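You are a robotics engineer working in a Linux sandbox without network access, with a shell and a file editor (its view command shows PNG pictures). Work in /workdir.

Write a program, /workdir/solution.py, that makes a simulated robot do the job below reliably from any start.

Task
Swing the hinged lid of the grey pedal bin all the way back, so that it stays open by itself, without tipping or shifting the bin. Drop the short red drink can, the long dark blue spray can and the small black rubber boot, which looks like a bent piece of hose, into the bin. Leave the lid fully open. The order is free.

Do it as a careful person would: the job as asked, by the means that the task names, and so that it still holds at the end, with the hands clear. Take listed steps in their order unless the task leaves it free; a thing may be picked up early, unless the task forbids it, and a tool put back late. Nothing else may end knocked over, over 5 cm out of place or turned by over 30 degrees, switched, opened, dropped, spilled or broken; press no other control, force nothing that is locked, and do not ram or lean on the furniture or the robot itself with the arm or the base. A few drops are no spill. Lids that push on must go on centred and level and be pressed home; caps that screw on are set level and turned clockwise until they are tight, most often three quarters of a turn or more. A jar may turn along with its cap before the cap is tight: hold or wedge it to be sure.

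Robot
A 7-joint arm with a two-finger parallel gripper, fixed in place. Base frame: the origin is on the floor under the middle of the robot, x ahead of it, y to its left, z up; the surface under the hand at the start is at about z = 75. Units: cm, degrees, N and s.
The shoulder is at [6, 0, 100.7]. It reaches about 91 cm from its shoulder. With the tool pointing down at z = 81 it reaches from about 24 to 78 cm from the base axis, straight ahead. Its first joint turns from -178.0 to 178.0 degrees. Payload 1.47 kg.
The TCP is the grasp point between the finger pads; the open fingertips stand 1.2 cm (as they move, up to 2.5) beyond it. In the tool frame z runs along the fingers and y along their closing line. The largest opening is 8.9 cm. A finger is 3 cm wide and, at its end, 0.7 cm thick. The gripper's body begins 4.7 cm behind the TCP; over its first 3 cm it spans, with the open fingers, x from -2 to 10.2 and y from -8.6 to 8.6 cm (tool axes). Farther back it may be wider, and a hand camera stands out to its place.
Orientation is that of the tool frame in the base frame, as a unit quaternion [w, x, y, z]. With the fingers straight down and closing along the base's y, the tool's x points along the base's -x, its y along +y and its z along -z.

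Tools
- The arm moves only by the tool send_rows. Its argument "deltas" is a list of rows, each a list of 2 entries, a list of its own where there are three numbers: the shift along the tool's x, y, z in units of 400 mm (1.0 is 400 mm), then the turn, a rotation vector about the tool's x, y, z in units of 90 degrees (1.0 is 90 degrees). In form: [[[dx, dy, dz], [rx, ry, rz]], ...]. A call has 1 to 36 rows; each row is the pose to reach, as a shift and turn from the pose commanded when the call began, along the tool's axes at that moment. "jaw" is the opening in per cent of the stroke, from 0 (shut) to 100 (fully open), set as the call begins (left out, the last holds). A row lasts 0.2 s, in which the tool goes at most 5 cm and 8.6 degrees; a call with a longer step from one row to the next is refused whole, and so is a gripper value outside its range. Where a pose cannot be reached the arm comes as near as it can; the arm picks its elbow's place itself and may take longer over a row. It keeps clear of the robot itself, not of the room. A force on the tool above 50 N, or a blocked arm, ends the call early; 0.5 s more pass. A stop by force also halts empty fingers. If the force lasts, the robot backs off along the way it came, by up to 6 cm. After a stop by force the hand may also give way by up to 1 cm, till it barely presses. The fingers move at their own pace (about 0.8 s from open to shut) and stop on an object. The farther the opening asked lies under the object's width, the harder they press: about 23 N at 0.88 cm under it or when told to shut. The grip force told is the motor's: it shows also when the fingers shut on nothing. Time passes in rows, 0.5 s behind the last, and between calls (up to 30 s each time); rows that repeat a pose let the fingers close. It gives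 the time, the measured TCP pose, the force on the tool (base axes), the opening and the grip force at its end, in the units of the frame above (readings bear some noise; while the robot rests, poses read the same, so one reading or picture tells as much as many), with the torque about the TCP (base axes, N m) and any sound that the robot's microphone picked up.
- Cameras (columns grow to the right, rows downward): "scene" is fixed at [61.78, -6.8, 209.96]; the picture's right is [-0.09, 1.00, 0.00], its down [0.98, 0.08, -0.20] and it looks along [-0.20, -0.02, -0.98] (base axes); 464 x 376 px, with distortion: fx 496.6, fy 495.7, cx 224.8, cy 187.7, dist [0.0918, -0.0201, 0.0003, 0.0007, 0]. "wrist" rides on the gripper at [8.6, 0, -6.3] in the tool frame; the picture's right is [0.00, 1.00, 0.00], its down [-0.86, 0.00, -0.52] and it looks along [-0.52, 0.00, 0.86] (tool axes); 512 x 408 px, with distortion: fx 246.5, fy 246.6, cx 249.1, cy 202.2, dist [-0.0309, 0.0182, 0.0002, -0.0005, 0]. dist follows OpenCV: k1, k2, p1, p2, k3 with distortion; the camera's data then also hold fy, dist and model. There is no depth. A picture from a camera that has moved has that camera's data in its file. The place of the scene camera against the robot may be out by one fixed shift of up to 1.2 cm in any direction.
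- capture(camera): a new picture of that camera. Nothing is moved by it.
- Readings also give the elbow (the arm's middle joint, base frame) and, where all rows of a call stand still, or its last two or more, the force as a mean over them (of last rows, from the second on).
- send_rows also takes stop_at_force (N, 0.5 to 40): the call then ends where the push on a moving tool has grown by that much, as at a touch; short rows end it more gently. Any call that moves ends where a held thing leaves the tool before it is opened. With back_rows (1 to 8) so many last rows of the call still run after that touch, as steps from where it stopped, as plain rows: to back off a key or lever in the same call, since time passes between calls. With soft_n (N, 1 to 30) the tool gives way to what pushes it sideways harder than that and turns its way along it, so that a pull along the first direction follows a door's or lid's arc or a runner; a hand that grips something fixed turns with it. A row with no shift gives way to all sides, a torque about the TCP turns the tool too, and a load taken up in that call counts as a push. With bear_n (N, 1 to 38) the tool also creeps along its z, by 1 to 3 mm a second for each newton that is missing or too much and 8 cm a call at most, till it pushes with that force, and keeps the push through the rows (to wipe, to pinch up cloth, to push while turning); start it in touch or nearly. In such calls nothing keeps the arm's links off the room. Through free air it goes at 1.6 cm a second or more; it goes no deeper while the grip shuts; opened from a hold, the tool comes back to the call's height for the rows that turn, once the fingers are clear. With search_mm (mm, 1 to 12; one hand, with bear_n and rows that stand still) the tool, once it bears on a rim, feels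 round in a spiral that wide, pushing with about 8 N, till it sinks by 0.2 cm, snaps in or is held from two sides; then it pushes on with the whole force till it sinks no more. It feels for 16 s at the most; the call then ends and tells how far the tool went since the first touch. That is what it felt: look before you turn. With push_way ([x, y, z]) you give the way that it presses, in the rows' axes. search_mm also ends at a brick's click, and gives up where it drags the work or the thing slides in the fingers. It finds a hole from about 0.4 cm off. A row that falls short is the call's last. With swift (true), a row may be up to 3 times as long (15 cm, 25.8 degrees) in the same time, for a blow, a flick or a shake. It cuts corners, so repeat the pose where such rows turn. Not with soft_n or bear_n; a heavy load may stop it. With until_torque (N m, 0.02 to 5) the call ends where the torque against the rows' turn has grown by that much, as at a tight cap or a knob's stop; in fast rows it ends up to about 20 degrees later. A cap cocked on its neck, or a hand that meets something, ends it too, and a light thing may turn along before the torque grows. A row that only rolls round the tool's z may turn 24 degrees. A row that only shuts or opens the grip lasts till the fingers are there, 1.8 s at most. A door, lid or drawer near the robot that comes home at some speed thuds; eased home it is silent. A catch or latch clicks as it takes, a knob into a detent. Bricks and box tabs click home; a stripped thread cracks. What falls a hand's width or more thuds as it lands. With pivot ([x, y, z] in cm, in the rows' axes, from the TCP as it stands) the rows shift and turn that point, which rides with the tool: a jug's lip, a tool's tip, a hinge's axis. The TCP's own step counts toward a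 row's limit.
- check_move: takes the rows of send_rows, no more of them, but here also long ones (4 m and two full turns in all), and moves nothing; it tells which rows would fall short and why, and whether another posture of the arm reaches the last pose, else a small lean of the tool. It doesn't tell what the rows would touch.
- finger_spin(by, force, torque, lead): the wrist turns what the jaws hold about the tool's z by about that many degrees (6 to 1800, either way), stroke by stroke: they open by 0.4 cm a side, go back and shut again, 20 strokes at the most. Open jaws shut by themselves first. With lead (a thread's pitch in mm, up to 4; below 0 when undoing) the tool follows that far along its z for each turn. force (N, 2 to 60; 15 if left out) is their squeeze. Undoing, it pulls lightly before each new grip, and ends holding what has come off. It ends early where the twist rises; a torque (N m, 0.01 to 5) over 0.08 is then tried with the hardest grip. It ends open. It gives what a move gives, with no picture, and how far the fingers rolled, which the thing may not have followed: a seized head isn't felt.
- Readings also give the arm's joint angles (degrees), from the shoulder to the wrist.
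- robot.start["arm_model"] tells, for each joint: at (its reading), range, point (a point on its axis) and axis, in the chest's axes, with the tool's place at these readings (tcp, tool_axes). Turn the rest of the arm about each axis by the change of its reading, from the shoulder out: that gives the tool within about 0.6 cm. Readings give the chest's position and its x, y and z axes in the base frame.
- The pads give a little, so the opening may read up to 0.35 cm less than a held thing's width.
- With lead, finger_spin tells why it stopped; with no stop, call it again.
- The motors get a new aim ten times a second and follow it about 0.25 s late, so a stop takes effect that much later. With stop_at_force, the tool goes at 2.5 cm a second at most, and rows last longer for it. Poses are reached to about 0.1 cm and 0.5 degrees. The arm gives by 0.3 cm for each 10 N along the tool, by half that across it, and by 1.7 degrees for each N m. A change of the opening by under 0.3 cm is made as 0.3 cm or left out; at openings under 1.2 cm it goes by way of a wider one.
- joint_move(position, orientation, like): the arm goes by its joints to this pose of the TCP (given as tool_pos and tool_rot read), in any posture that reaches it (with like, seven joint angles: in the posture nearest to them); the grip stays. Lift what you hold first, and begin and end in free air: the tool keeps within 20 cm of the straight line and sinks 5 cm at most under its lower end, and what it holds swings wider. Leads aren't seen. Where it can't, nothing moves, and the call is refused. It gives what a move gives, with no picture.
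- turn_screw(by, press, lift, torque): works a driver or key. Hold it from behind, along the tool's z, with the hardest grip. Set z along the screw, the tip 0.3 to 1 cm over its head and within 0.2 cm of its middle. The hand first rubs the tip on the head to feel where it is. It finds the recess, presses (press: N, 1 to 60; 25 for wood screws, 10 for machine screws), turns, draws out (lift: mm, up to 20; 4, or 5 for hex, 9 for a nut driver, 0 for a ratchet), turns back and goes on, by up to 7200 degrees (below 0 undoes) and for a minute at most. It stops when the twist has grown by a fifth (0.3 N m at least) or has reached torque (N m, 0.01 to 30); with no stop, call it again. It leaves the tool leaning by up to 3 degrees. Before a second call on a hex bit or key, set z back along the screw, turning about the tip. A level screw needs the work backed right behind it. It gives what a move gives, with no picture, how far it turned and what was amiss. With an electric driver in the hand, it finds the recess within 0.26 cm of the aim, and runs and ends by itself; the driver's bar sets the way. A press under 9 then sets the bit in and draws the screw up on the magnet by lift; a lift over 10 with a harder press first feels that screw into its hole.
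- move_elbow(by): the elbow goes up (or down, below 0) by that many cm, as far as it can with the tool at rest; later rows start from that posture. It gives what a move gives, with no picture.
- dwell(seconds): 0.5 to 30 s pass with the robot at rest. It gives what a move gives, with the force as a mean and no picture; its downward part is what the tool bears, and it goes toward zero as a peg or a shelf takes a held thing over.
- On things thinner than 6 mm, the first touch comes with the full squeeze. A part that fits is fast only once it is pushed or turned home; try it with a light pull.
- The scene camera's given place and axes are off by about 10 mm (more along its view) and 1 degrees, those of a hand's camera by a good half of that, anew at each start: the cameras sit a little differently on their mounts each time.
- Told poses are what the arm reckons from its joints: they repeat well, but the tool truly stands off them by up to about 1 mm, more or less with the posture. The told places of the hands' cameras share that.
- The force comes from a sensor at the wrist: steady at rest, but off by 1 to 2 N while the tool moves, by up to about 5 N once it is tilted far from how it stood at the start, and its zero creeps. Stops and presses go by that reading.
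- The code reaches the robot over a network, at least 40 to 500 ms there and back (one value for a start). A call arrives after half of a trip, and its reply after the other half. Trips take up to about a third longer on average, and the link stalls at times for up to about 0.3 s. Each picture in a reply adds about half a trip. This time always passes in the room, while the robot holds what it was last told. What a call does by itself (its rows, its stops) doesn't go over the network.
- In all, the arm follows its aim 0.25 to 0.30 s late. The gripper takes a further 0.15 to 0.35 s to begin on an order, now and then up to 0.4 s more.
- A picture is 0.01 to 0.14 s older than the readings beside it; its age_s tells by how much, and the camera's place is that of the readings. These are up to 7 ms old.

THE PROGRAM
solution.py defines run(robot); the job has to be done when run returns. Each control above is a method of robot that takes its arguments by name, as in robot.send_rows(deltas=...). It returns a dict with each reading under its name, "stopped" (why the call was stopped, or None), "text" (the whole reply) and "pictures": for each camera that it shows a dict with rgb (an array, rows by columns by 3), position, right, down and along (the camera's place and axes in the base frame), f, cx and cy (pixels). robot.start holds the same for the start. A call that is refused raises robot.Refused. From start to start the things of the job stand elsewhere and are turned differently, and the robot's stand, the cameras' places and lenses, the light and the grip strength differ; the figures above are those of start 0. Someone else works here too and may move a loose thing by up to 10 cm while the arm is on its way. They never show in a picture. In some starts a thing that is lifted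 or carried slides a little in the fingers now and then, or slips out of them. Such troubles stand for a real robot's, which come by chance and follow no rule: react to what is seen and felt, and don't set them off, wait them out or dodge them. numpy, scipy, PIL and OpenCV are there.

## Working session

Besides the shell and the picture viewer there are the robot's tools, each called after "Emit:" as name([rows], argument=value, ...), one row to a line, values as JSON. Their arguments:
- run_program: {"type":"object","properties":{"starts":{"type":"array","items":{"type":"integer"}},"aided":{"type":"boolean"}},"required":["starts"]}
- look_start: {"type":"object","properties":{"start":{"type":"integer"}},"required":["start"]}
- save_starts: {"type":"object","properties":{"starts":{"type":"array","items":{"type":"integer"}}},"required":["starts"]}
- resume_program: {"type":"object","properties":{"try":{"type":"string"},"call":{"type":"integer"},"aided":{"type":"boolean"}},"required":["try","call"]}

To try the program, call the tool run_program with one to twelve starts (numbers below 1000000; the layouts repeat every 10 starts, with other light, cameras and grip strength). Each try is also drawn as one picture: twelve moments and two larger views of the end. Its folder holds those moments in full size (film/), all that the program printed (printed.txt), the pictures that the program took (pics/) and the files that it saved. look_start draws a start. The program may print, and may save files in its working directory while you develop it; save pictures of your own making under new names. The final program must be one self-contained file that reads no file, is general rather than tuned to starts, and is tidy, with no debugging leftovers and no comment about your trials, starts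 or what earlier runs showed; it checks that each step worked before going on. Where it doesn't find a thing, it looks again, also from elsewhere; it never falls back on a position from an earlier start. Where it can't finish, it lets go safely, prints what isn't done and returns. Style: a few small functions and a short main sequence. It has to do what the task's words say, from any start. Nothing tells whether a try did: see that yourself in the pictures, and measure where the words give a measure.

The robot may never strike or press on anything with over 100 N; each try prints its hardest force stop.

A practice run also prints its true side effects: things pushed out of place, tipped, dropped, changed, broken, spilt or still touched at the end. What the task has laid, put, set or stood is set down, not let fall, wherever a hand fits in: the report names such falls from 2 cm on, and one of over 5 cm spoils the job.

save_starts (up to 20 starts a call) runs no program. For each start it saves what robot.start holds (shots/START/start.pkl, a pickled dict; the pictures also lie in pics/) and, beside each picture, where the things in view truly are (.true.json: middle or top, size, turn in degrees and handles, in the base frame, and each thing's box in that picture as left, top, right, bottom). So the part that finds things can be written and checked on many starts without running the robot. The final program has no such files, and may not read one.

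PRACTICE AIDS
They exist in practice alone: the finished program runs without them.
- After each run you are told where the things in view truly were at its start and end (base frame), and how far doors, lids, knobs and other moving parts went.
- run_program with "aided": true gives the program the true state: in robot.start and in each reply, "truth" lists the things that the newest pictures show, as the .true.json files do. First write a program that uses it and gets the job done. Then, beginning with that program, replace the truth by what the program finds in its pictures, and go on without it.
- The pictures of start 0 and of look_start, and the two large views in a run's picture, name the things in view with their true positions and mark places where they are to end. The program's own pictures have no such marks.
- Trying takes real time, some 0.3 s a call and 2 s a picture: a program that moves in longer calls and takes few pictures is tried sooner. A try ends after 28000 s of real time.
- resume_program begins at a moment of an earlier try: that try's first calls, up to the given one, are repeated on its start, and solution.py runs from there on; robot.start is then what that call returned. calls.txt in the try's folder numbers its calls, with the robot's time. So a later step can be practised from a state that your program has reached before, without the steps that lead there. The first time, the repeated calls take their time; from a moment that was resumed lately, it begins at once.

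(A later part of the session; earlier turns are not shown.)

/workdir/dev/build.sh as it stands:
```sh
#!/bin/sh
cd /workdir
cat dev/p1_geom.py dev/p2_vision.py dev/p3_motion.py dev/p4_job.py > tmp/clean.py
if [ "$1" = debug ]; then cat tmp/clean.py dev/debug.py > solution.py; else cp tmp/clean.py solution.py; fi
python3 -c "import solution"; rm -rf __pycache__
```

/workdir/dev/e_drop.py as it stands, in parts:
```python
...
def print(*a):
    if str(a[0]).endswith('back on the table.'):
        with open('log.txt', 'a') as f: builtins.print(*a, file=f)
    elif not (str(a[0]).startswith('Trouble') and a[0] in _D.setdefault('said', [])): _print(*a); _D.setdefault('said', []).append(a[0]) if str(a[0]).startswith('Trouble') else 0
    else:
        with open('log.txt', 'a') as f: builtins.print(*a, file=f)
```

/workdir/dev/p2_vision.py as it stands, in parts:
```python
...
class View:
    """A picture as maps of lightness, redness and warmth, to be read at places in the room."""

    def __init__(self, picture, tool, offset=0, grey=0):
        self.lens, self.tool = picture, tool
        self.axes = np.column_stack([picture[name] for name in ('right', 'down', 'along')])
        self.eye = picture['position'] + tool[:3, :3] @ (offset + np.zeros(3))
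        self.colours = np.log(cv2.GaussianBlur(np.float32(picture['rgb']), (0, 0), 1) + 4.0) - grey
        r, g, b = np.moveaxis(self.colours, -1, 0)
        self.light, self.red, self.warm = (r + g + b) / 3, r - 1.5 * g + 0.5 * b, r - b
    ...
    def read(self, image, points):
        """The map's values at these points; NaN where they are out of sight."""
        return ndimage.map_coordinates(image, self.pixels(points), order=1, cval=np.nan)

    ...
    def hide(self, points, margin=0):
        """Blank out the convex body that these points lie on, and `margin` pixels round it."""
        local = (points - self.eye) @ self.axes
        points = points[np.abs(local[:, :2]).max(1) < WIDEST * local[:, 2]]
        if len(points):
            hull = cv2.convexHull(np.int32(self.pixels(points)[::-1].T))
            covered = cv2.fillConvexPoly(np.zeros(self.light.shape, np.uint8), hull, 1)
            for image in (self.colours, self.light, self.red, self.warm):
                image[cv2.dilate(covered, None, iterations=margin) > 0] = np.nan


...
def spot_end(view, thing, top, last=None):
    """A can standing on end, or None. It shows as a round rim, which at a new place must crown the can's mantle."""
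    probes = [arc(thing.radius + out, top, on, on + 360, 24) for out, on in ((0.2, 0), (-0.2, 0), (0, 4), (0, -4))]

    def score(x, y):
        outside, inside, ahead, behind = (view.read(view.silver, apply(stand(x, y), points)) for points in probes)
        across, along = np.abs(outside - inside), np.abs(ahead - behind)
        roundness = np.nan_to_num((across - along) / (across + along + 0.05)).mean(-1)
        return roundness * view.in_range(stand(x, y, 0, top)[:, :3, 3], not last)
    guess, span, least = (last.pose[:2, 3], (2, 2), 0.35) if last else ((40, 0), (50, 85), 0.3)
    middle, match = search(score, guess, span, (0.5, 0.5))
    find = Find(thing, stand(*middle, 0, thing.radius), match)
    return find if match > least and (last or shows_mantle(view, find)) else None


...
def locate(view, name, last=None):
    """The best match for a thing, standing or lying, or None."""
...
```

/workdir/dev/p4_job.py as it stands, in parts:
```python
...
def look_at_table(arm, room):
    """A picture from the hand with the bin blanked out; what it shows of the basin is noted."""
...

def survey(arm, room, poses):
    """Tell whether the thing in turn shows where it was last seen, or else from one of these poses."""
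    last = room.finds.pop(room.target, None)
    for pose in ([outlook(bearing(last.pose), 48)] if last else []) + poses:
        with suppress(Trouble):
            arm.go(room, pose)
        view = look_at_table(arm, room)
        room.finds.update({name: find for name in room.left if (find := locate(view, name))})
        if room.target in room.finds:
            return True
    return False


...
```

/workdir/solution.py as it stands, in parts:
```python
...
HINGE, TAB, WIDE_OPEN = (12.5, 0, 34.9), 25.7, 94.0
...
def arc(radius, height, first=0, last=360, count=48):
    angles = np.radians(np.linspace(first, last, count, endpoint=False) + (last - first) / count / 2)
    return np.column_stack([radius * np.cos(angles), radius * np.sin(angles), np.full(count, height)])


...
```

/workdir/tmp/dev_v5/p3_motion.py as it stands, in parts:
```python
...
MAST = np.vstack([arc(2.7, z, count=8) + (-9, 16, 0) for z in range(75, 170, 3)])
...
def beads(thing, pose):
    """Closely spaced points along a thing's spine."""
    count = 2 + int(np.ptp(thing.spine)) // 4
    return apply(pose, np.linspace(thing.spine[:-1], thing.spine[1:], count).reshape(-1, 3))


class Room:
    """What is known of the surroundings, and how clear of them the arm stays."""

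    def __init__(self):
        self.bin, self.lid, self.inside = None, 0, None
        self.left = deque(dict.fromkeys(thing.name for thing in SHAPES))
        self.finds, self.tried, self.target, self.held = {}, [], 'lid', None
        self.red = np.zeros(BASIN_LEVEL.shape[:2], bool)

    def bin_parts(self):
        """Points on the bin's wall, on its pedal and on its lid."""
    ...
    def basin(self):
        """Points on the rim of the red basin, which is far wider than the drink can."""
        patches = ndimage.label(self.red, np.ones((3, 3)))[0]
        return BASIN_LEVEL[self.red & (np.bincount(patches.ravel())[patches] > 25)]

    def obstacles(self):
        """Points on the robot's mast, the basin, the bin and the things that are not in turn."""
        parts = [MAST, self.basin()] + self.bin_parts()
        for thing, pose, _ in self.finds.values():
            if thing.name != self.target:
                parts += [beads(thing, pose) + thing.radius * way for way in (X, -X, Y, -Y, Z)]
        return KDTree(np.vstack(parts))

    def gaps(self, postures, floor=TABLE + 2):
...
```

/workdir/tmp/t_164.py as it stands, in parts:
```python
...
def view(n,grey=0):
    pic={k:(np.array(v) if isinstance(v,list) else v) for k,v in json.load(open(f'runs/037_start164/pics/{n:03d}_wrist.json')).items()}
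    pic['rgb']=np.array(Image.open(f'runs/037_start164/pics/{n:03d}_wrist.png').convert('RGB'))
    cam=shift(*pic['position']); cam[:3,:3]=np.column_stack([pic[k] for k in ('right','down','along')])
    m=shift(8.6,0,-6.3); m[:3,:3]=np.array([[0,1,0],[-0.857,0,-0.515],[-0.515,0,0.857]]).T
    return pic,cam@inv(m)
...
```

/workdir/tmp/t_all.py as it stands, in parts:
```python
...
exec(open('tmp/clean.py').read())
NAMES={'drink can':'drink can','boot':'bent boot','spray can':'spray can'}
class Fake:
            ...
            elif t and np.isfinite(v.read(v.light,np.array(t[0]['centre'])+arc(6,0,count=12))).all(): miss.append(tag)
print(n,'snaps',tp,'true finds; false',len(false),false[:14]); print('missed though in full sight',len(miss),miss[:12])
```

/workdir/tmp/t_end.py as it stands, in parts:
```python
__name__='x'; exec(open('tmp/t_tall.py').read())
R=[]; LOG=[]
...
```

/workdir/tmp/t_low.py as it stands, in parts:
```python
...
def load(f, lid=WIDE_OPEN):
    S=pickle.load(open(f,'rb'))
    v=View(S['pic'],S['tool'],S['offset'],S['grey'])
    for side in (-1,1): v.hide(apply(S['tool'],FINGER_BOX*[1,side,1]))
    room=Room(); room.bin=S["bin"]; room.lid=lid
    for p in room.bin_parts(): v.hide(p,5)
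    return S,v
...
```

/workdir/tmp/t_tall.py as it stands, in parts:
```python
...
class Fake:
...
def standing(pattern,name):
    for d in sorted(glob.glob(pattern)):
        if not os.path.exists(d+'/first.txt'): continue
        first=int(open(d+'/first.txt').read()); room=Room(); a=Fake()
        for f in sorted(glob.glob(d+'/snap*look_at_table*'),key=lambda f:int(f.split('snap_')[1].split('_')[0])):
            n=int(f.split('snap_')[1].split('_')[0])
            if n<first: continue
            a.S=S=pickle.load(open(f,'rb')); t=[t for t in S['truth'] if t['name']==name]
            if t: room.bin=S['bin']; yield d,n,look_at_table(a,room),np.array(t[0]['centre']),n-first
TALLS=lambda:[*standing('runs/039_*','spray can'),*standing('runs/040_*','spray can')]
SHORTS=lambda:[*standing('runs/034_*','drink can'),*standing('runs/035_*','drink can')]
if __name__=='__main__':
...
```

```bash
cd /workdir; python3 - <<'EOF'
p='dev/p2_vision.py'; s=open(p).read()
s=s.replace("((40, 0), (50, 85), 0.3)","((40, 0), (50, 85), 0.52)")
s=s.replace('''    """A picture as maps of lightness, redness and warmth, to be read at places in the room."""''','''    """A picture as maps of lightness, redness, warmth and silveriness, to be read at places in the room."""''')
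s=s.replace('''        """Blank out the convex body that these points lie on, and `margin` pixels round it."""''','''        """Blank out the convex body that these points lie on and `margin` pixels round it, except in `silver`."""''')
open(p,'w').write(s)
p='dev/p3_motion.py'; s=open(p).read()
s=s.replace('''class Room:
''','''def shell(find):
    """Points on a found thing's surface."""
    return np.vstack([beads(find.thing, find.pose) + find.thing.radius * way for way in (X, -X, Y, -Y, Z)])


class Room:
''')
s=s.replace('''        parts = [MAST, self.basin()] + self.bin_parts()
        for thing, pose, _ in self.finds.values():
            if thing.name != self.target:
                parts += [beads(thing, pose) + thing.radius * way for way in (X, -X, Y, -Y, Z)]
        return KDTree(np.vstack(parts))
''','''        others = [shell(find) for name, find in self.finds.items() if name != self.target]
        return KDTree(np.vstack([MAST, self.basin()] + self.bin_parts() + others))
''')
open(p,'w').write(s)
p='dev/p4_job.py'; s=open(p).read()
s=s.replace('''def survey(arm, room, poses):
''','''def take_stock(view, room):
    """Note the things that show. The cans come first and are blanked out, as their dark sides can pass for the boot."""
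    for name in sorted(room.left, key=lambda name: name == 'boot'):
        if find := locate(view, name):
            room.finds[name] = find
            view.hide(shell(find), margin=3)


def survey(arm, room, poses):
''').replace('''        view = look_at_table(arm, room)
        room.finds.update({name: find for name in room.left if (find := locate(view, name))})
''','''        take_stock(look_at_table(arm, room), room)
''')
open(p,'w').write(s)
EOF
dev/build.sh; awk 'length>120' solution.py; export OMP_NUM_THREADS=1 OPENBLAS_NUM_THREADS=1
cat > tmp/t_stock.py <<'EOF'
__name__='x'; exec(open('tmp/t_tall.py').read())
NAMES={'drink can':'drink can','boot':'bent boot','spray can':'spray can'}
n=tp=0; miss=[]; false=[]
for d in sys.argv[2:]:
    room=Room(); room.lid=WIDE_OPEN if d[5:8] not in ('034','035','039','040') else 0; a=Fake(); k=0
    for f in sorted(glob.glob(d+'/snap*look_at_table*'),key=lambda f:int(f.split('snap_')[1].split('_')[0])):
        a.S=S=pickle.load(open(f,'rb')); room.bin=S['bin']
        if S['tool'][2,3]<120: continue
        k+=1
        if k>int(sys.argv[1]): break
        v=look_at_table(a,room); clear=v.light.copy(); room.finds={}; take_stock(v,room); n+=1
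        for name,tn in NAMES.items():
            t=[t for t in S['truth'] if t['name']==tn and norm(np.subtract(t['centre'][:2],room.bin[:2,3]))>12]
            fd=room.finds.get(name); tag=(f[5:].split('_wrist')[0].replace('/snap','').replace('start',''),name[:5])
            if fd and (not t or norm(fd.pose[:2,3]-t[0]['centre'][:2])>5): false.append((*tag,fd.thing.colour,fd.pose[:2,3].round().tolist(),round(float(fd.match),2)))
            elif fd: tp+=1
            elif t and np.isfinite(v.read(clear,np.array(t[0]['centre'])+arc(6,0,count=12))).all(): miss.append(tag)
print(n,'snaps',tp,'true finds; false',len(false),false[:14]); print('missed though in full sight',len(miss),miss[:20])
EOF
python3 tmp/t_stock.py 9 runs/041_* runs/040_start2[589] runs/040_start36 > tmp/o1.txt & python3 tmp/t_stock.py 3 runs/033_* runs/021_* > tmp/o2.txt; wait; cat tmp/o1.txt tmp/o2.txt
```

```text
56 snaps 99 true finds; false 2 [('041_22_21', 'boot', 'black', [49.0, 3.0], 0.71), ('040_29_09', 'boot', 'black', [71.0, 2.0], 0.91)]
missed though in full sight 4 [('041_20_24', 'spray'), ('041_22_23', 'spray'), ('041_27_22', 'spray'), ('040_36_12', 'boot')]
43 snaps 110 true finds; false 0 []
missed though in full sight 0 []
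```

```bash
cd /workdir; python3 - <<'EOF'
import glob,pickle,numpy as np
from PIL import Image
fs=[glob.glob(p)[0] for p in ('runs/040_start29/snap_09*','runs/041_start22/snap_21*','runs/041_start20/snap_24*')]
Image.fromarray(np.hstack([pickle.load(open(f,'rb'))['pic']['rgb'] for f in fs])).save('tmp/v.png')
print([(t['name'],t.get('centre')) for t in pickle.load(open(fs[0],'rb'))['truth']])
EOF
```

```text
[('pedal bin lid', [60.0, 24.7, 111.3]), ('drink can', [44.8, 38.0, 78.2]), ('bent boot', [27.9, 55.7, 76.4]), ('spray can', [26.2, 41.0, 85.3])]
```

View /workdir/tmp/v.png

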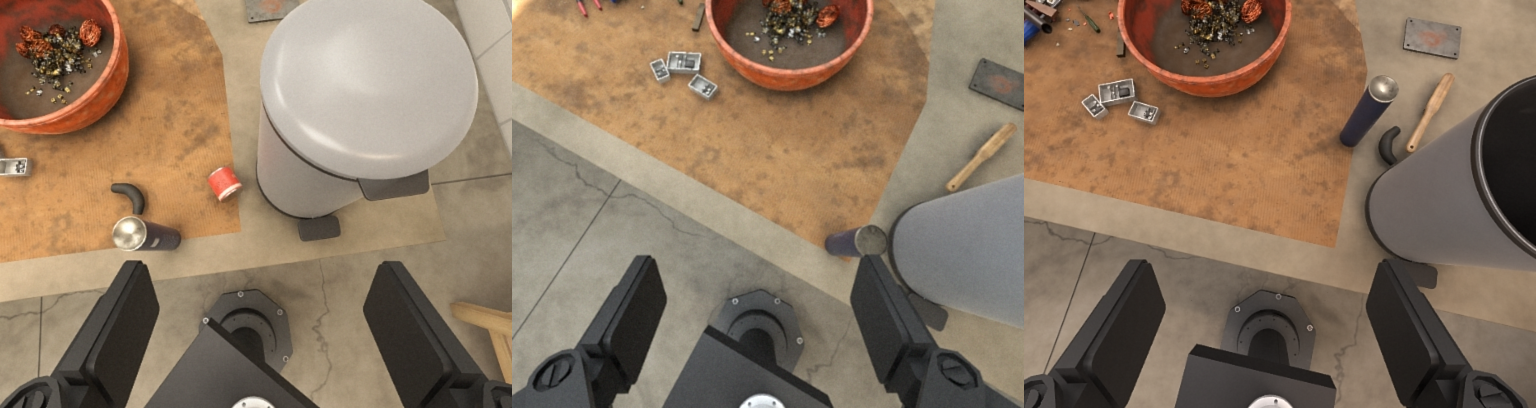

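```bash
cd /workdir; cat >> dev/e_tall2.py <<'EOF'
_print, _said = print, set()
def print(*a):
    if str(a[0]) in _said:
        with open('log.txt', 'a') as f: builtins.print(*a, file=f)
    else: _print(*a)
    if str(a[0]).startswith('Trouble'): _said.add(str(a[0]))
EOF
dev/build.sh debug; cat dev/e_tall2.py >> solution.py; python3 -c "import solution"; rm -rf __pycache__
```

```text
(no output)
```

Emit:
run_program(starts=[27,25,28,36,23,31], aided=true)

```text
start 27: the program ran to its end; ended at 346 s after 169 calls; force stops 0; side effects: none; picture: runs/042_start27/film.png
truly, at the start (base frame, cm): pedal bin lid middle [59.9, -20.0, 111.3], turned to -0.0 degrees (shut 0.0, open 94.0); drink can middle [71.6, 2.0, 78.2], turned 78.0 degrees; bent boot middle [45.4, 28.5, 76.4], turned -83.0 degrees; spray can middle [59.1, 15.6, 77.8], turned -169.0 degrees
truly, at the end (base frame, cm): pedal bin lid middle [74.8, -20.0, 122.4], turned to 94.0 degrees (shut 0.0, open 94.0); drink can middle [63.5, -21.2, 80.5], turned 149.0 degrees; waste bin top [60.0, -20.0, 77.4], turned -90.0 degrees; bent boot middle [56.8, -25.8, 78.8], turned 175.0 degrees; spray can middle [52.5, -16.3, 87.7], turned 168.0 degrees
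truly, parts that move: pedal bin lid turns from 0 (shut) to 94 (open) degrees: -0 at the start, -0 to 94 on the way, 94 at the end; pedal turns from 0 (shut) to 6 (open) degrees: -0 at the start, -0 to -0 on the way, -0 at the end
spray [55.5, 13.8, 85.3]
Trouble with the boot: stopped in row 7: the held thing left the tool; the commanded pose is now the measured

start 25: the program ran to its end; ended at 329 s after 164 calls; force stops 0; side effects: none; picture: runs/042_start25/film.png
truly, at the start (base frame, cm): pedal bin lid middle [59.9, -20.0, 111.3], turned to -0.0 degrees (shut 0.0, open 94.0); drink can middle [46.0, 0.1, 78.2], turned -178.0 degrees; bent boot middle [52.1, 44.3, 76.4], turned 113.0 degrees; spray can middle [64.9, 22.6, 77.8], turned -72.0 degrees
truly, at the end (base frame, cm): pedal bin lid middle [74.8, -20.0, 122.4], turned to 94.0 degrees (shut 0.0, open 94.0); drink can middle [53.3, -23.9, 80.6], turned 114.0 degrees; bent boot middle [68.0, -16.8, 80.1], turned 106.0 degrees; spray can middle [60.4, -20.3, 87.7], turned -106.0 degrees
truly, parts that move: pedal bin lid turns from 0 (shut) to 94 (open) degrees: -0 at the start, -0 to 94 on the way, 94 at the end; pedal turns from 0 (shut) to 6 (open) degrees: -0 at the start, -0 to -0 on the way, -0 at the end
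hook: the hand fell short
spray [48.5, 20.6, 85.3]
Trouble with the drink can: it has moved.

start 28: the program ran to its end; ended at 382 s after 163 calls; force stops 0; side effects: none; picture: runs/042_start28/film.png
truly, at the start (base frame, cm): pedal bin lid middle [56.5, 21.1, 111.3], turned to -0.0 degrees (shut 0.0, open 94.0); drink can middle [31.1, 23.6, 78.2], turned -104.0 degrees; bent boot middle [18.6, 38.2, 76.4], turned -72.0 degrees; spray can middle [25.7, 54.7, 77.8], turned -52.0 degrees
truly, at the end (base frame, cm): pedal bin lid middle [67.0, 31.7, 122.4], turned to 94.0 degrees (shut 0.0, open 94.0); drink can middle [59.2, 18.6, 80.6], turned -96.0 degrees; waste bin top [56.6, 21.2, 77.4], turned -45.0 degrees; bent boot middle [53.4, 23.3, 78.8], turned 107.0 degrees; spray can middle [50.3, 22.1, 87.7], turned 5.0 degrees
truly, parts that move: pedal bin lid turns from 0 (shut) to 94 (open) degrees: -0 at the start, -0 to 94 on the way, 94 at the end; pedal turns from 0 (shut) to 6 (open) degrees: -0 at the start, -0 to -0 on the way, -0 at the end
spray [32.0, 38.9, 85.3]
Trouble with the boot: stopped in row 3: the held thing left the tool; the commanded pose is now the measured

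start 36: the program ran to its end; ended at 462 s after 224 calls; force stops 0; side effects: none; picture: runs/042_start36/film.png
truly, at the start (base frame, cm): pedal bin lid middle [59.9, -15.0, 111.3], turned to -0.0 degrees (shut 0.0, open 94.0); drink can middle [57.4, 13.2, 78.2], turned 36.0 degrees; bent boot middle [65.5, 41.4, 76.4], turned -178.0 degrees; spray can middle [80.0, 10.3, 77.8], turned -148.0 degrees
truly, at the end (base frame, cm): pedal bin lid middle [74.8, -15.0, 122.4], turned to 94.0 degrees (shut 0.0, open 94.0); drink can middle [61.4, -11.8, 80.6], turned 49.0 degrees; waste bin top [60.0, -15.0, 77.4], turned -90.0 degrees; bent boot middle [55.3, -18.4, 78.8], turned -121.0 degrees; spray can middle [57.7, -6.7, 87.7], turned 110.0 degrees
truly, parts that move: pedal bin lid turns from 0 (shut) to 94 (open) degrees: -0 at the start, -0 to 94 on the way, 94 at the end; pedal turns from 0 (shut) to 6 (open) degrees: -0 at the start, -0 to -0 on the way, -0 at the end
hook: the hand fell short
spray [61.0, 31.1, 85.3]
Trouble with the drink can: it is back on the table.
Trouble with the drink can: the grip missed.

start 23: the program ran to its end; ended at 302 s after 146 calls; force stops 0; side effects: none; picture: runs/042_start23/film.png
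truly, at the start (base frame, cm): pedal bin lid middle [54.9, -25.0, 111.3], turned to -0.0 degrees (shut 0.0, open 94.0); drink can middle [46.9, 4.8, 78.2], turned -8.0 degrees; bent boot middle [42.6, 25.6, 76.4], turned 153.0 degrees; spray can middle [71.0, 5.7, 77.8], turned 178.0 degrees
truly, at the end (base frame, cm): pedal bin lid middle [69.8, -25.0, 122.4], turned to 94.0 degrees (shut 0.0, open 94.0); drink can middle [60.6, -19.9, 80.6], turned -53.0 degrees; bent boot middle [56.5, -30.0, 78.8], turned -154.0 degrees; spray can middle [51.5, -23.1, 87.7], turned 141.0 degrees
truly, parts that move: pedal bin lid turns from 0 (shut) to 94 (open) degrees: -0 at the start, -0 to 94 on the way, 94 at the end; pedal turns from 0 (shut) to 6 (open) degrees: -0 at the start, -0 to -0 on the way, -0 at the end
spray [63.1, 2.5, 85.3]

start 31: the program ran to its end; ended at 347 s after 162 calls; force stops 0; side effects: none; picture: runs/042_start31/film.png
truly, at the start (base frame, cm): pedal bin lid middle [59.9, -15.0, 111.3], turned to -0.0 degrees (shut 0.0, open 94.0); drink can middle [59.8, 30.4, 78.2], turned 129.0 degrees; bent boot middle [44.6, 29.9, 76.4], turned -68.0 degrees; spray can middle [58.9, 6.2, 77.8], turned 16.0 degrees
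truly, at the end (base frame, cm): pedal bin lid middle [74.8, -15.0, 122.4], turned to 94.0 degrees (shut 0.0, open 94.0); drink can middle [67.5, -17.2, 80.7], turned -124.0 degrees; bent boot middle [62.0, -23.6, 79.0], turned 179.0 degrees; spray can middle [60.1, -14.6, 87.7], turned -93.0 degrees
truly, parts that move: pedal bin lid turns from 0 (shut) to 94 (open) degrees: -0 at the start, -0 to 94 on the way, 94 at the end; pedal turns from 0 (shut) to 6 (open) degrees: -0 at the start, -0 to -0 on the way, -0 at the end
spray [53.9, 14.8, 85.3]
Trouble with the drink can: it has moved.
```

```bash
cd /workdir; grep -B26 -m1 "grip missed" runs/042_start36/log.txt | grep -v "route\|joint t" | cut -c1-230; python3 - <<'EOF'
import re,glob,numpy as np
for f in sorted(glob.glob('runs/04[12]_*/log.txt')):
    t=open(f).read().split('==== MAIN')[1]
    F=[(round(float(np.linalg.norm(eval(m.group(2)))),1),m.group(1)) for m in re.finditer(r'(\w+ t=[\d.]+) .*? F=(\[.*?\])',t)]
    print(f[5:17],sorted(F)[-3:],t.count('REFUSED'))
EOF
```

```text
   cap 31 wrist look_at_table [('pedal', [74.8, -15.0, 122.4], 94.0, None), ('drink', [51.9, 3.6, 78.3], -109.0, 90), ('bent ', [55.4, -18.5, 78.8], -119.0, 11), ('spray', [57.7, -6.7, 87.7], 109.0, 90)]
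 locate 0.9s ('drink can', None)
 plan 0.0s (array([ 38.11,  16.27, 126.  ]), 'z', array([ 0.6 ,  0.3 , -0.74]), 'x', array([0.66, 0.34, 0.67]), array([ 27., -47.,   0., 125.,   0.,  60.,   0.]))
   cap 32 wrist look_at_table [('pedal', [74.8, -15.0, 122.4], 94.0, None), ('drink', [51.9, 3.6, 78.3], -109.0, 90), ('bent ', [55.4, -18.5, 78.8], -119.0, 11), ('spray', [57.7, -6.7, 87.7], 109.0, 90)]
 locate 0.9s ('drink can', (array([51.83,  3.94, 78.25,  0.  ]), 0.74, 'shape', 'red', 2))
 plan 1.4s (array([51.63,  3.94, 78.71]), 'z', array([ 0.41,  0.  , -0.91]), 'x', array([0.91, 0.  , 0.41]), array([  3., -20.,   3., 158.,  -4.,  19.,  10.]))
   cap 33 wrist look_at_table [('pedal', [74.8, -15.0, 122.4], 94.0, None), ('drink', [51.9, 3.6, 78.3], -109.0, 90), ('bent ', [55.4, -18.5, 78.8], -119.0, 11), ('spray', [57.7, -6.7, 87.7], 109.0, 90), ('pedal', [45.0, -15.0, 78
 locate 0.0s ('drink can', (array([52.06,  3.78, 78.25,  0.  ]), 0.55, 'shape', 'red', 2))
 plan 1.5s (array([51.86,  4.17, 79.1 ]), 'z', array([ 0.21, -0.41, -0.89]), 'x', array([0.98, 0.09, 0.19]), array([  6.,  -1.,  18., 132., -35.,  53.,  43.]))
   cap 34 wrist look_at_table [('pedal', [74.8, -15.0, 122.4], 94.0, None), ('drink', [51.9, 3.6, 78.3], -109.0, 90), ('bent ', [55.4, -18.5, 78.8], -119.0, 11), ('spray', [57.7, -6.7, 87.7], 109.0, 90), ('pedal', [45.0, -15.0, 78
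 locate 0.0s ('drink can', (array([52.22,  3.61, 78.25,  0.  ]), 0.54, 'shape', 'red', 2))
 plan 1.4s (array([52.02,  4.01, 79.1 ]), 'z', array([ 0.21, -0.41, -0.89]), 'x', array([0.98, 0.09, 0.19]), array([  5.,  -1.,  18., 132., -35.,  53.,  43.]))
   send_ t=352.8 p=[50.7  6.5 84.4] q=[  3   7  15 134 -44  44  49] F=[-0.5, 0.4, 0.1] T=[-0.07, -0.06, 0.02] gap=8.9 stop=None 
   cap 35 wrist look_at_table [('pedal', [74.8, -15.0, 122.4], 94.0, None), ('drink', [51.9, 3.6, 78.3], -109.0, 90), ('bent ', [55.4, -18.5, 78.8], -119.0, 11), ('spray', [57.7, -6.7, 87.7], 109.0, 90), ('pedal', [45.0, -15.0, 78
 locate 0.0s ('drink can', (array([52.56,  3.44, 78.25,  0.  ]), 0.48, 'shape', 'red', 2))
   send_ t=356.6 p=[52.4  3.7 79.1] q=[  2  16  11 132 -54  38  54] F=[-0.8, 0.8, 0.5] T=[-0.09, -0.09, 0.03] gap=8.9 stop=None 
   send_ t=359.4 p=[52.5  4.  79.6] q=[  2  15  11 132 -53  38  54] F=[-2.3, 1.0, 9.6] T=[0.25, -0.01, 0.09] gap=7.87 stop=None 
   send_ t=362.6 p=[52.5  3.9 79.6] q=[  2  15  11 132 -53  38  54] F=[-0.6, 0.2, 0.7] T=[0.0, -0.06, 0.03] gap=8.9 stop=None 
Trouble with the drink can: the grip missed.
041_start20/ [(2.8, 'send_ t=351.6'), (3.1, 'send_ t=298.7'), (5.9, 'send_ t=432.5')] 0
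041_start22/ [(1.6, 'joint t=767.2'), (1.9, 'joint t=719.6'), (4.6, 'send_ t=223.3')] 0
041_start27/ [(1.8, 'joint t=446.3'), (2.2, 'joint t=808.6'), (2.9, 'send_ t=284.7')] 0
041_start29/ [(3.2, 'send_ t=281.6'), (3.3, 'send_ t=135.5'), (3.3, 'send_ t=174.2')] 0
042_start23/ [(1.4, 'joint t=186.6'), (1.8, 'send_ t=270.5'), (2.4, 'send_ t=214.5')] 0
042_start25/ [(0.7, 'send_ t=326.8'), (0.8, 'joint t=223.8'), (2.3, 'send_ t=189.2')] 0
042_start27/ [(2.0, 'joint t=188.6'), (2.7, 'send_ t=317.7'), (3.4, 'send_ t=230.7')] 0
042_start28/ [(0.8, 'joint t=239.3'), (2.9, 'send_ t=350.9'), (13.7, 'send_ t=257.1')] 0
042_start31/ [(1.0, 'joint t=270.8'), (2.8, 'send_ t=208.4'), (2.8, 'send_ t=318.1')] 0
042_start36/ [(4.5, 'joint t=194.1'), (4.5, 'send_ t=102.8'), (9.9, 'send_ t=359.4')] 0
```

```bash
cd /workdir; grep -B6 -A4 "t=257.1" runs/042_start28/log.txt | cut -c1-240; dev/build.sh; awk 'length>120' solution.py; grep -n -i "truth\|debug\|pickle\|open(" solution.py; wc solution.py; python3 -m pyflakes solution.py 2>&1 | head; cp solution.py tmp/solution_v6.py; diff tmp/solution_v5.py solution.py | grep '^>' | cut -c3-
```

```text
 locate 1.3s ('boot', (array([ 20.56,  38.25,  76.5 , -86.67]), 0.85, 'shape', 'black', 5))
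 plan 0.8s (array([20.46, 37.92, 78.11]), 'z', array([ 0.06,  0.2 , -0.98]), 'x', array([0.28, 0.94, 0.21]), array([ 67., -21.,   1., 152.,   2.,  37.,  -7.]))
   send_ t=248.9 p=[20.1 36.7 84. ] q=[ 67  -8   2 154   3  22  -7] F=[0.2, 0.1, 0.3] T=[-0.01, 0.05, 0.0] gap=8.89 stop=None 
   cap 19 wrist look_at_table [('pedal', [67.0, 31.7, 122.4], 94.0, None), ('drink', [59.0, 22.9, 80.6], -153.0, 2), ('bent ', [18.6, 38.2, 76.4], -72.0, 11), ('spray', [32.0, 38.9, 85.3], 83.0, 90), ('pedal', [46.0, 10.6, 78.9], -0.0, None
 locate 0.8s ('boot', (array([ 20.66,  38.33,  76.5 , -83.33]), 0.82, 'shape', 'black', 5))
   send_ t=254.0 p=[20.6 38.1 78.2] q=[ 67   5   2 152   4  10  -8] F=[0.4, 0.1, 0.2] T=[-0.01, 0.07, 0.01] gap=8.89 stop=None 
   send_ t=257.1 p=[20.5 38.3 78.9] q=[ 66   4   4 152   6  10 -10] F=[-3.1, -2.7, 13.1] T=[0.44, 0.42, 0.16] gap=4.07 stop=None 
   send_ t=258.4 p=[20.3 36.9 81.7] q=[ 67  -3   2 153   1  19  -5] F=[0.5, -0.1, -0.1] T=[0.02, 0.08, 0.01] gap=2.28 stop=stopped in row 3: the held thing left the tool; the commanded pose is now the measured one ['stopped in row 3: the he
Trouble with the boot: stopped in row 3: the held thing left the tool; the commanded pose is now the measured one.
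   send_ t=260.5 p=[19.8 35.4 90.9] q=[ 66 -21   2 152   3  37  -7] F=[0.3, -0.1, -0.1] T=[0.02, 0.06, 0.0] gap=0.0 stop=None 
   send_ t=262.9 p=[19.8 35.4 90.8] q=[ 66 -21   2 152   3  37  -7] F=[0.2, 0.0, 0.1] T=[0.01, 0.05, 0.0] gap=0.0 stop=None 
623:def lid_stands_open(arm, room):
770:    return lid_stands_open(arm, room) and np.mean(np.abs(room.inside - before) > 0.25) > 0.02
806:            if room.bin is None or not lid_stands_open(arm, room):
  818  4970 37696 solution.py
python3.13: No module named pyflakes
# A thing at rest is a tube round a spine. It is gripped across one of its sites (x, y, z, yaw), or turned by a skew.
ANY_WAY = range(0, 180, 20)
SHAPES = (Thing('drink can', 'red', 3.25, [(-2.4, 0, 0), (2.4, 0, 0)], [(0, 0, 0, 0)], [0, 90]),
                [(0, 0, 0, 0), (-2.9, -1.1, 0, 36), (2.9, -1.1, 0, -36)], [0, -20, 20, -40, 40]),
                [(0, 0, 0, 0), (-2.4, 0, 0, 0), (2, 0, 0, 0)], [0, -20, 20, -40, 40]),
          Thing('spray can', 'blue', 2.8, [(-10, 0, 0), (10, 0, 0)], [(0, 0, 0, 0), (-5, 0, 0, 0), (5, 0, 0, 0)], [0]))
# A can that stands on end, and the height of its top.
ON_END = {'drink can': (Thing('drink can', 'red', 3.25, [(0, 0, -2.4), (0, 0, 2.4)], [(0, 0, 0, 0)], ANY_WAY), 6.6),
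          'spray can': (Thing('spray can', 'dark', 2.8, [(0, 0, -2), (0, 0, 17)], [(0, 0, 14.8, 0)], ANY_WAY), 20.6)}
# Outlines as pairs of points. The first of each pair is darker; for the lid it is less warm in colour.
    """A picture as maps of lightness, redness, warmth and silveriness, to be read at places in the room."""
        self.silver = self.light - self.warm
    def frames(self, points):
        """Whether these points lie inside the picture, clear of its border."""
        return np.all(np.abs(self.pixels(points).T / self.light.shape - 0.5) < 0.48)

    def in_range(self, places, first):
        """Which places are within reach and, for a first search, not in line with the robot's dark pedestal."""
        nearest = np.interp(first * places[..., 2], [0, self.eye[2]], [PEDESTAL, norm(self.eye[:2])])
        return (nearest < norm(places[..., :2], axis=-1)) & (norm(places[..., :2], axis=-1) < REACH)
        """Blank out the convex body that these points lie on and `margin` pixels round it, except in `silver`."""
    elif colour == 'dark':
        mask = (light < -0.6) & (red < 0.33)
def blobs(view, thing, last):
    """The points in sight, and a mask over them for each patch of the thing's colour and size within reach.

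    A first search passes over what is cut off by the picture's border.
    """
        patch = points[labels == label]
        if view.in_range(patch.mean(0), not last) and view.frames(patch.mean(0) if last else patch):
def spot_end(view, thing, top, last=None):
    """A can standing on end, or None. It shows as a round rim, which at a new place must crown the can's mantle."""
    probes = [arc(thing.radius + out, top, on, on + 360, 24) for out, on in ((0.2, 0), (-0.2, 0), (0, 4), (0, -4))]

        outside, inside, ahead, behind = (view.read(view.silver, apply(stand(x, y), points)) for points in probes)
        across, along = np.abs(outside - inside), np.abs(ahead - behind)
        roundness = np.nan_to_num((across - along) / (across + along + 0.05)).mean(-1)
        return roundness * view.in_range(stand(x, y, 0, top)[:, :3, 3], not last)
    guess, span, least = (last.pose[:2, 3], (2, 2), 0.35) if last else ((40, 0), (50, 85), 0.52)
    middle, match = search(score, guess, span, (0.5, 0.5))
    find = Find(thing, stand(*middle, 0, thing.radius), match)
    return find if match > least and (last or shows_mantle(view, find)) else None


def shows_mantle(view, find):
    """Whether the thing's colour shows where its mantle should be."""
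    hits = silhouette(find.thing, find.pose[None], view.eye, TOP_VIEW.reshape(-1, 3))[0]
    return np.sum(colour_mask(view, find.thing.colour, TOP_VIEW)[0].ravel()[hits]) > hits.sum() / 3
    """The best match for a thing, standing or lying, or None."""
    if last and last.thing not in SHAPES:
        return spot_end(view, *ON_END[name], last)
    if name in ON_END and (find := spot_end(view, *ON_END[name])):
    finds = [fit_thing(view, thing, *blob, last) for thing in shapes for blob in blobs(view, thing, last)]
def shell(find):
    """Points on a found thing's surface."""
    return np.vstack([beads(find.thing, find.pose) + find.thing.radius * way for way in (X, -X, Y, -Y, Z)])


        others = [shell(find) for name, find in self.finds.items() if name != self.target]
        return KDTree(np.vstack([MAST, self.basin()] + self.bin_parts() + others))
def take_stock(view, room):
    """Note the things that show. The cans come first and are blanked out, as their dark sides can pass for the boot."""
    for name in sorted(room.left, key=lambda name: name == 'boot'):
        if find := locate(view, name):
            room.finds[name] = find
            view.hide(shell(find), margin=3)


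        take_stock(look_at_table(arm, room), room)
    The fingers stop short of the table and the palm short of the thing. Grips that are askew, leaning or shallow rank
    lower, as do those that have failed.
    x, y, z, yaw = np.array(thing.sites)[site].T
    poses = pose @ shift(x, y, z) @ turn(Z, yaw + flip + skew) @ turn(X, roll) @ aim(90 - dip)
    short = (TABLE + 0.35 - apply(poses, FINGERTIPS)[..., 2].min(1)) / -poses[:, 2, 2]
    short = np.maximum(short, np.interp(dip, (35, 46), (0.5, 1.7)))
```

Emit:
run_program(starts=[170,171,172,173,174,175,176,177,178,179])

```text
start 170: the program ran to its end; ended at 283 s after 122 calls; force stops 0; side effects: none; picture: runs/043_start170/film.png
truly, at the start (base frame, cm): pedal bin lid middle [59.9, -25.0, 111.3], turned to -0.0 degrees (shut 0.0, open 94.0); drink can middle [41.4, 12.1, 78.2], turned 74.0 degrees; bent boot middle [53.3, 11.2, 76.4], turned 128.0 degrees; spray can middle [65.7, 19.2, 77.8], turned 73.0 degrees
truly, at the end (base frame, cm): pedal bin lid middle [74.8, -25.0, 122.4], turned to 94.0 degrees (shut 0.0, open 94.0); drink can middle [60.5, -17.8, 82.7], turned -109.0 degrees; waste bin top [60.0, -25.0, 77.4], turned -90.0 degrees; bent boot middle [57.1, -19.2, 78.8], turned -36.0 degrees; spray can middle [61.0, -29.8, 87.9], turned -45.0 degrees
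truly, parts that move: pedal bin lid turns from 0 (shut) to 94 (open) degrees: -0 at the start, -0 to 94 on the way, 94 at the end; pedal turns from 0 (shut) to 6 (open) degrees: -0 at the start, -0 to -0 on the way, -0 at the end
Trouble with the drink can: no longer where it was seen.

start 171: the program ran to its end; ended at 231 s after 115 calls; force stops 0; side effects: none; picture: runs/043_start171/film.png
truly, at the start (base frame, cm): pedal bin lid middle [59.9, -15.0, 111.3], turned to -0.0 degrees (shut 0.0, open 94.0); drink can middle [59.8, 30.4, 78.2], turned 129.0 degrees; bent boot middle [44.6, 29.9, 76.4], turned -68.0 degrees; spray can middle [58.9, 6.2, 77.8], turned 16.0 degrees
truly, at the end (base frame, cm): pedal bin lid middle [74.8, -15.0, 122.4], turned to 94.0 degrees (shut 0.0, open 94.0); drink can middle [66.5, -17.9, 80.5], turned 86.0 degrees; waste bin top [60.0, -15.0, 77.4], turned -90.0 degrees; bent boot middle [55.9, -7.1, 78.8], turned -140.0 degrees; spray can middle [58.7, -13.1, 80.2], turned 36.0 degrees
truly, parts that move: pedal bin lid turns from 0 (shut) to 94 (open) degrees: -0 at the start, -0 to 94 on the way, 94 at the end; pedal turns from 0 (shut) to 6 (open) degrees: -0 at the start, -0 to -0 on the way, -0 at the end

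start 172: the program ran to its end; ended at 265 s after 114 calls; force stops 0; side effects: none; picture: runs/043_start172/film.png
truly, at the start (base frame, cm): pedal bin lid middle [59.9, -20.0, 111.3], turned to -0.0 degrees (shut 0.0, open 94.0); drink can middle [45.4, 18.0, 78.2], turned 58.0 degrees; bent boot middle [61.2, 28.7, 76.4], turned 95.0 degrees; spray can middle [71.3, 0.0, 77.8], turned 164.0 degrees
truly, at the end (base frame, cm): pedal bin lid middle [74.8, -20.0, 122.4], turned to 94.0 degrees (shut 0.0, open 94.0); drink can middle [53.6, -14.7, 80.7], turned 18.0 degrees; waste bin top [60.0, -20.0, 77.4], turned -90.0 degrees; bent boot middle [63.1, -12.2, 78.8], turned 173.0 degrees; spray can middle [60.4, -22.0, 80.2], turned 9.0 degrees
truly, parts that move: pedal bin lid turns from 0 (shut) to 94 (open) degrees: -0 at the start, -0 to 94 on the way, 94 at the end; pedal turns from 0 (shut) to 6 (open) degrees: -0 at the start, -0 to -0 on the way, -0 at the end

start 173: the program ran to its end; ended at 235 s after 114 calls; force stops 0; side effects: none; picture: runs/043_start173/film.png
truly, at the start (base frame, cm): pedal bin lid middle [54.9, -25.0, 111.3], turned to -0.0 degrees (shut 0.0, open 94.0); drink can middle [46.9, 4.8, 78.2], turned -8.0 degrees; bent boot middle [42.6, 25.6, 76.4], turned 153.0 degrees; spray can middle [71.0, 5.7, 77.8], turned 178.0 degrees
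truly, at the end (base frame, cm): pedal bin lid middle [69.8, -25.0, 122.4], turned to 94.0 degrees (shut 0.0, open 94.0); drink can middle [60.4, -18.6, 80.7], turned 167.0 degrees; bent boot middle [59.9, -30.0, 78.8], turned 87.0 degrees; spray can middle [53.3, -25.0, 80.2], turned -88.0 degrees
truly, parts that move: pedal bin lid turns from 0 (shut) to 94 (open) degrees: -0 at the start, -0 to 94 on the way, 94 at the end; pedal turns from 0 (shut) to 6 (open) degrees: -0 at the start, -0 to -0 on the way, -0 at the end

start 174: the program ran to its end; ended at 288 s after 124 calls; force stops 0; side effects: none; picture: runs/043_start174/film.png
truly, at the start (base frame, cm): pedal bin lid middle [28.2, -56.5, 111.3], turned to -0.0 degrees (shut 0.0, open 94.0); drink can middle [44.8, -25.6, 78.2], turned -111.0 degrees; bent boot middle [63.1, -20.9, 76.4], turned 111.0 degrees; spray can middle [58.1, -57.2, 77.8], turned 136.0 degrees
truly, at the end (base frame, cm): pedal bin lid middle [38.7, -67.0, 122.4], turned to 94.0 degrees (shut 0.0, open 94.0); drink can middle [32.6, -62.4, 80.5], turned -76.0 degrees; bent boot middle [21.9, -57.1, 78.8], turned 75.0 degrees; spray can middle [27.3, -56.8, 80.2], turned 61.0 degrees
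truly, parts that move: pedal bin lid turns from 0 (shut) to 94 (open) degrees: -0 at the start, -0 to 94 on the way, 94 at the end; pedal turns from 0 (shut) to 6 (open) degrees: -0 at the start, -0 to -0 on the way, -0 at the end

start 175: the program ran to its end; ended at 224 s after 109 calls; force stops 0; side effects: none; picture: runs/043_start175/film.png
truly, at the start (base frame, cm): pedal bin lid middle [59.9, -20.0, 111.3], turned to -0.0 degrees (shut 0.0, open 94.0); drink can middle [46.0, 0.1, 78.2], turned -178.0 degrees; bent boot middle [52.1, 44.3, 76.4], turned 113.0 degrees; spray can middle [64.9, 22.6, 77.8], turned -72.0 degrees
truly, at the end (base frame, cm): pedal bin lid middle [74.8, -20.0, 122.4], turned to 94.0 degrees (shut 0.0, open 94.0); drink can middle [60.1, -26.9, 80.5], turned 173.0 degrees; waste bin top [60.0, -20.0, 77.4], turned -90.0 degrees; bent boot middle [62.9, -12.0, 78.8], turned -42.0 degrees; spray can middle [56.9, -19.4, 87.7], turned -27.0 degrees
truly, parts that move: pedal bin lid turns from 0 (shut) to 94 (open) degrees: -0 at the start, -0 to 94 on the way, 94 at the end; pedal turns from 0 (shut) to 6 (open) degrees: -0 at the start, -0 to -0 on the way, -0 at the end

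start 176: the program ran to its end; ended at 220 s after 115 calls; force stops 0; side effects: none; picture: runs/043_start176/film.png
truly, at the start (base frame, cm): pedal bin lid middle [59.9, -15.0, 111.3], turned to -0.0 degrees (shut 0.0, open 94.0); drink can middle [57.4, 13.2, 78.2], turned 36.0 degrees; bent boot middle [65.5, 41.4, 76.4], turned -178.0 degrees; spray can middle [80.0, 10.3, 77.8], turned -148.0 degrees
truly, at the end (base frame, cm): pedal bin lid middle [74.8, -15.0, 122.4], turned to 94.0 degrees (shut 0.0, open 94.0); drink can middle [67.0, -17.5, 80.5], turned -11.0 degrees; bent boot middle [54.0, -9.8, 78.9], turned -168.0 degrees; spray can middle [59.7, -17.2, 84.6], turned 151.0 degrees
truly, parts that move: pedal bin lid turns from 0 (shut) to 94 (open) degrees: -0 at the start, -0 to 94 on the way, 94 at the end; pedal turns from 0 (shut) to 6 (open) degrees: -0 at the start, -0 to -0 on the way, -0 at the end

start 177: the program ran to its end; ended at 235 s after 116 calls; force stops 0; side effects: none; picture: runs/043_start177/film.png
truly, at the start (base frame, cm): pedal bin lid middle [59.9, -20.0, 111.3], turned to -0.0 degrees (shut 0.0, open 94.0); drink can middle [71.6, 2.0, 78.2], turned 78.0 degrees; bent boot middle [45.4, 28.5, 76.4], turned -83.0 degrees; spray can middle [59.1, 15.6, 77.8], turned -169.0 degrees
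truly, at the end (base frame, cm): pedal bin lid middle [74.8, -20.0, 122.4], turned to 94.0 degrees (shut 0.0, open 94.0); drink can middle [64.8, -16.8, 80.6], turned 42.0 degrees; waste bin top [60.0, -20.0, 77.4], turned -90.0 degrees; bent boot middle [64.1, -24.8, 78.8], turned 151.0 degrees; spray can middle [57.7, -18.8, 87.7], turned -5.0 degrees
truly, parts that move: pedal bin lid turns from 0 (shut) to 94 (open) degrees: -0 at the start, -0 to 94 on the way, 94 at the end; pedal turns from 0 (shut) to 6 (open) degrees: -0 at the start, -0 to -0 on the way, -0 at the end

start 178: the program ran to its end; ended at 242 s after 110 calls; force stops 0; side effects: none; picture: runs/043_start178/film.png
truly, at the start (base frame, cm): pedal bin lid middle [56.5, 21.1, 111.3], turned to -0.0 degrees (shut 0.0, open 94.0); drink can middle [31.1, 23.6, 78.2], turned -104.0 degrees; bent boot middle [18.6, 38.2, 76.4], turned -72.0 degrees; spray can middle [25.7, 54.7, 77.8], turned -52.0 degrees
truly, at the end (base frame, cm): pedal bin lid middle [67.0, 31.7, 122.4], turned to 94.0 degrees (shut 0.0, open 94.0); drink can middle [49.5, 19.9, 80.7], turned -78.0 degrees; waste bin top [56.6, 21.2, 77.4], turned -45.0 degrees; bent boot middle [62.1, 14.3, 80.1], turned -148.0 degrees; spray can middle [58.0, 19.8, 80.2], turned 45.0 degrees
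truly, parts that move: pedal bin lid turns from 0 (shut) to 94 (open) degrees: -0 at the start, -0 to 94 on the way, 94 at the end; pedal turns from 0 (shut) to 6 (open) degrees: -0 at the start, -0 to -0 on the way, -0 at the end

start 179: the program ran to its end; ended at 707 s after 391 calls; force stops 0; side effects: none; picture: runs/043_start179/film.png
truly, at the start (base frame, cm): pedal bin lid middle [60.0, 24.7, 111.3], turned to -0.0 degrees (shut 0.0, open 94.0); drink can middle [44.8, 38.0, 78.2], turned 71.0 degrees; bent boot middle [27.9, 55.7, 76.4], turned -82.0 degrees; spray can middle [62.2, 51.9, 77.8], turned 41.0 degrees
truly, at the end (base frame, cm): pedal bin lid middle [70.6, 35.2, 122.4], turned to 94.0 degrees (shut 0.0, open 94.0); drink can middle [67.0, 28.3, 80.5], turned 25.0 degrees; waste bin top [60.1, 24.7, 77.4], turned -45.0 degrees; bent boot middle [56.6, 42.7, 76.4], turned -16.0 degrees; spray can middle [60.9, 21.8, 83.5], turned 16.0 degrees; pedal bin middle [60.1, 24.7, 92.2], turned -45.0 degrees; wire brush middle [79.2, 43.8, 77.0], turned 25.0 degrees; pedal middle [49.5, 14.1, 78.9], turned to -0.0 degrees (shut 0.0, open 6.0)
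truly, parts that move: pedal bin lid turns from 0 (shut) to 94 (open) degrees: -0 at the start, -0 to 94 on the way, 94 at the end; pedal turns from 0 (shut) to 6 (open) degrees: -0 at the start, -0 to -0 on the way, -0 at the end
Trouble with the boot: it is back on the table.
Trouble with the boot: no longer where it was seen.
Trouble with the boot: not found on the table.
Trouble with the boot: not found on the table.
Trouble with the boot: no longer where it was seen.
Trouble with the boot: no longer where it was seen.
Trouble with the boot: no longer where it was seen.
Trouble with the boot: no longer where it was seen.
Trouble with the boot: no longer where it was seen.
Trouble with the boot: no longer where it was seen.
Trouble with the boot: no longer where it was seen.
Trouble with the boot: not found on the table.
Trouble with the boot: no longer where it was seen.
Trouble with the boot: not found on the table.
Trouble with the boot: no longer where it was seen.
Trouble with the boot: no longer where it was seen.
Trouble with the boot: no longer where it was seen.
Not done: boot
```

```bash
cd /workdir; ls runs/043_start179/pics | grep wrist.png | tr '\n' ' ' | sed 's/_wrist.png//g'; python3 - <<'EOF'
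from PIL import Image, ImageDraw
import glob
fs=sorted(glob.glob('runs/043_start179/pics/*_wrist.png'))
W,H=320,255
sel=fs[11:15]+fs[19:35]
im=Image.new('RGB',(W*5,H*4))
for i,f in enumerate(sel):
    p=Image.open(f).resize((W,H)); ImageDraw.Draw(p).text((4,4),f.split('/')[-1][:3],fill='yellow')
    im.paste(p,(i%5*W,i//5*H))
im.save('tmp/v.png')
EOF
```

```text
000 008 012 053 055 059 061 064 080 084 086 090 092 095 106 110 112 118 121 137 141 143 145 150 155 157 160 162 165 167 172 175 180 184 188 190 194 197 199 203 207 212 215 220 222 226 232 234 236 240 248 250 252 254 257 263 269 271 274 278 284 286 289 293 298 300 302 307 312 314 316 321 326 328 330 332 335 338 343 346 350 353 357 360 364 371 373 375 377 381 383 387 390 394 397 402 404 408 413 415 421 428 430 432 436 
```

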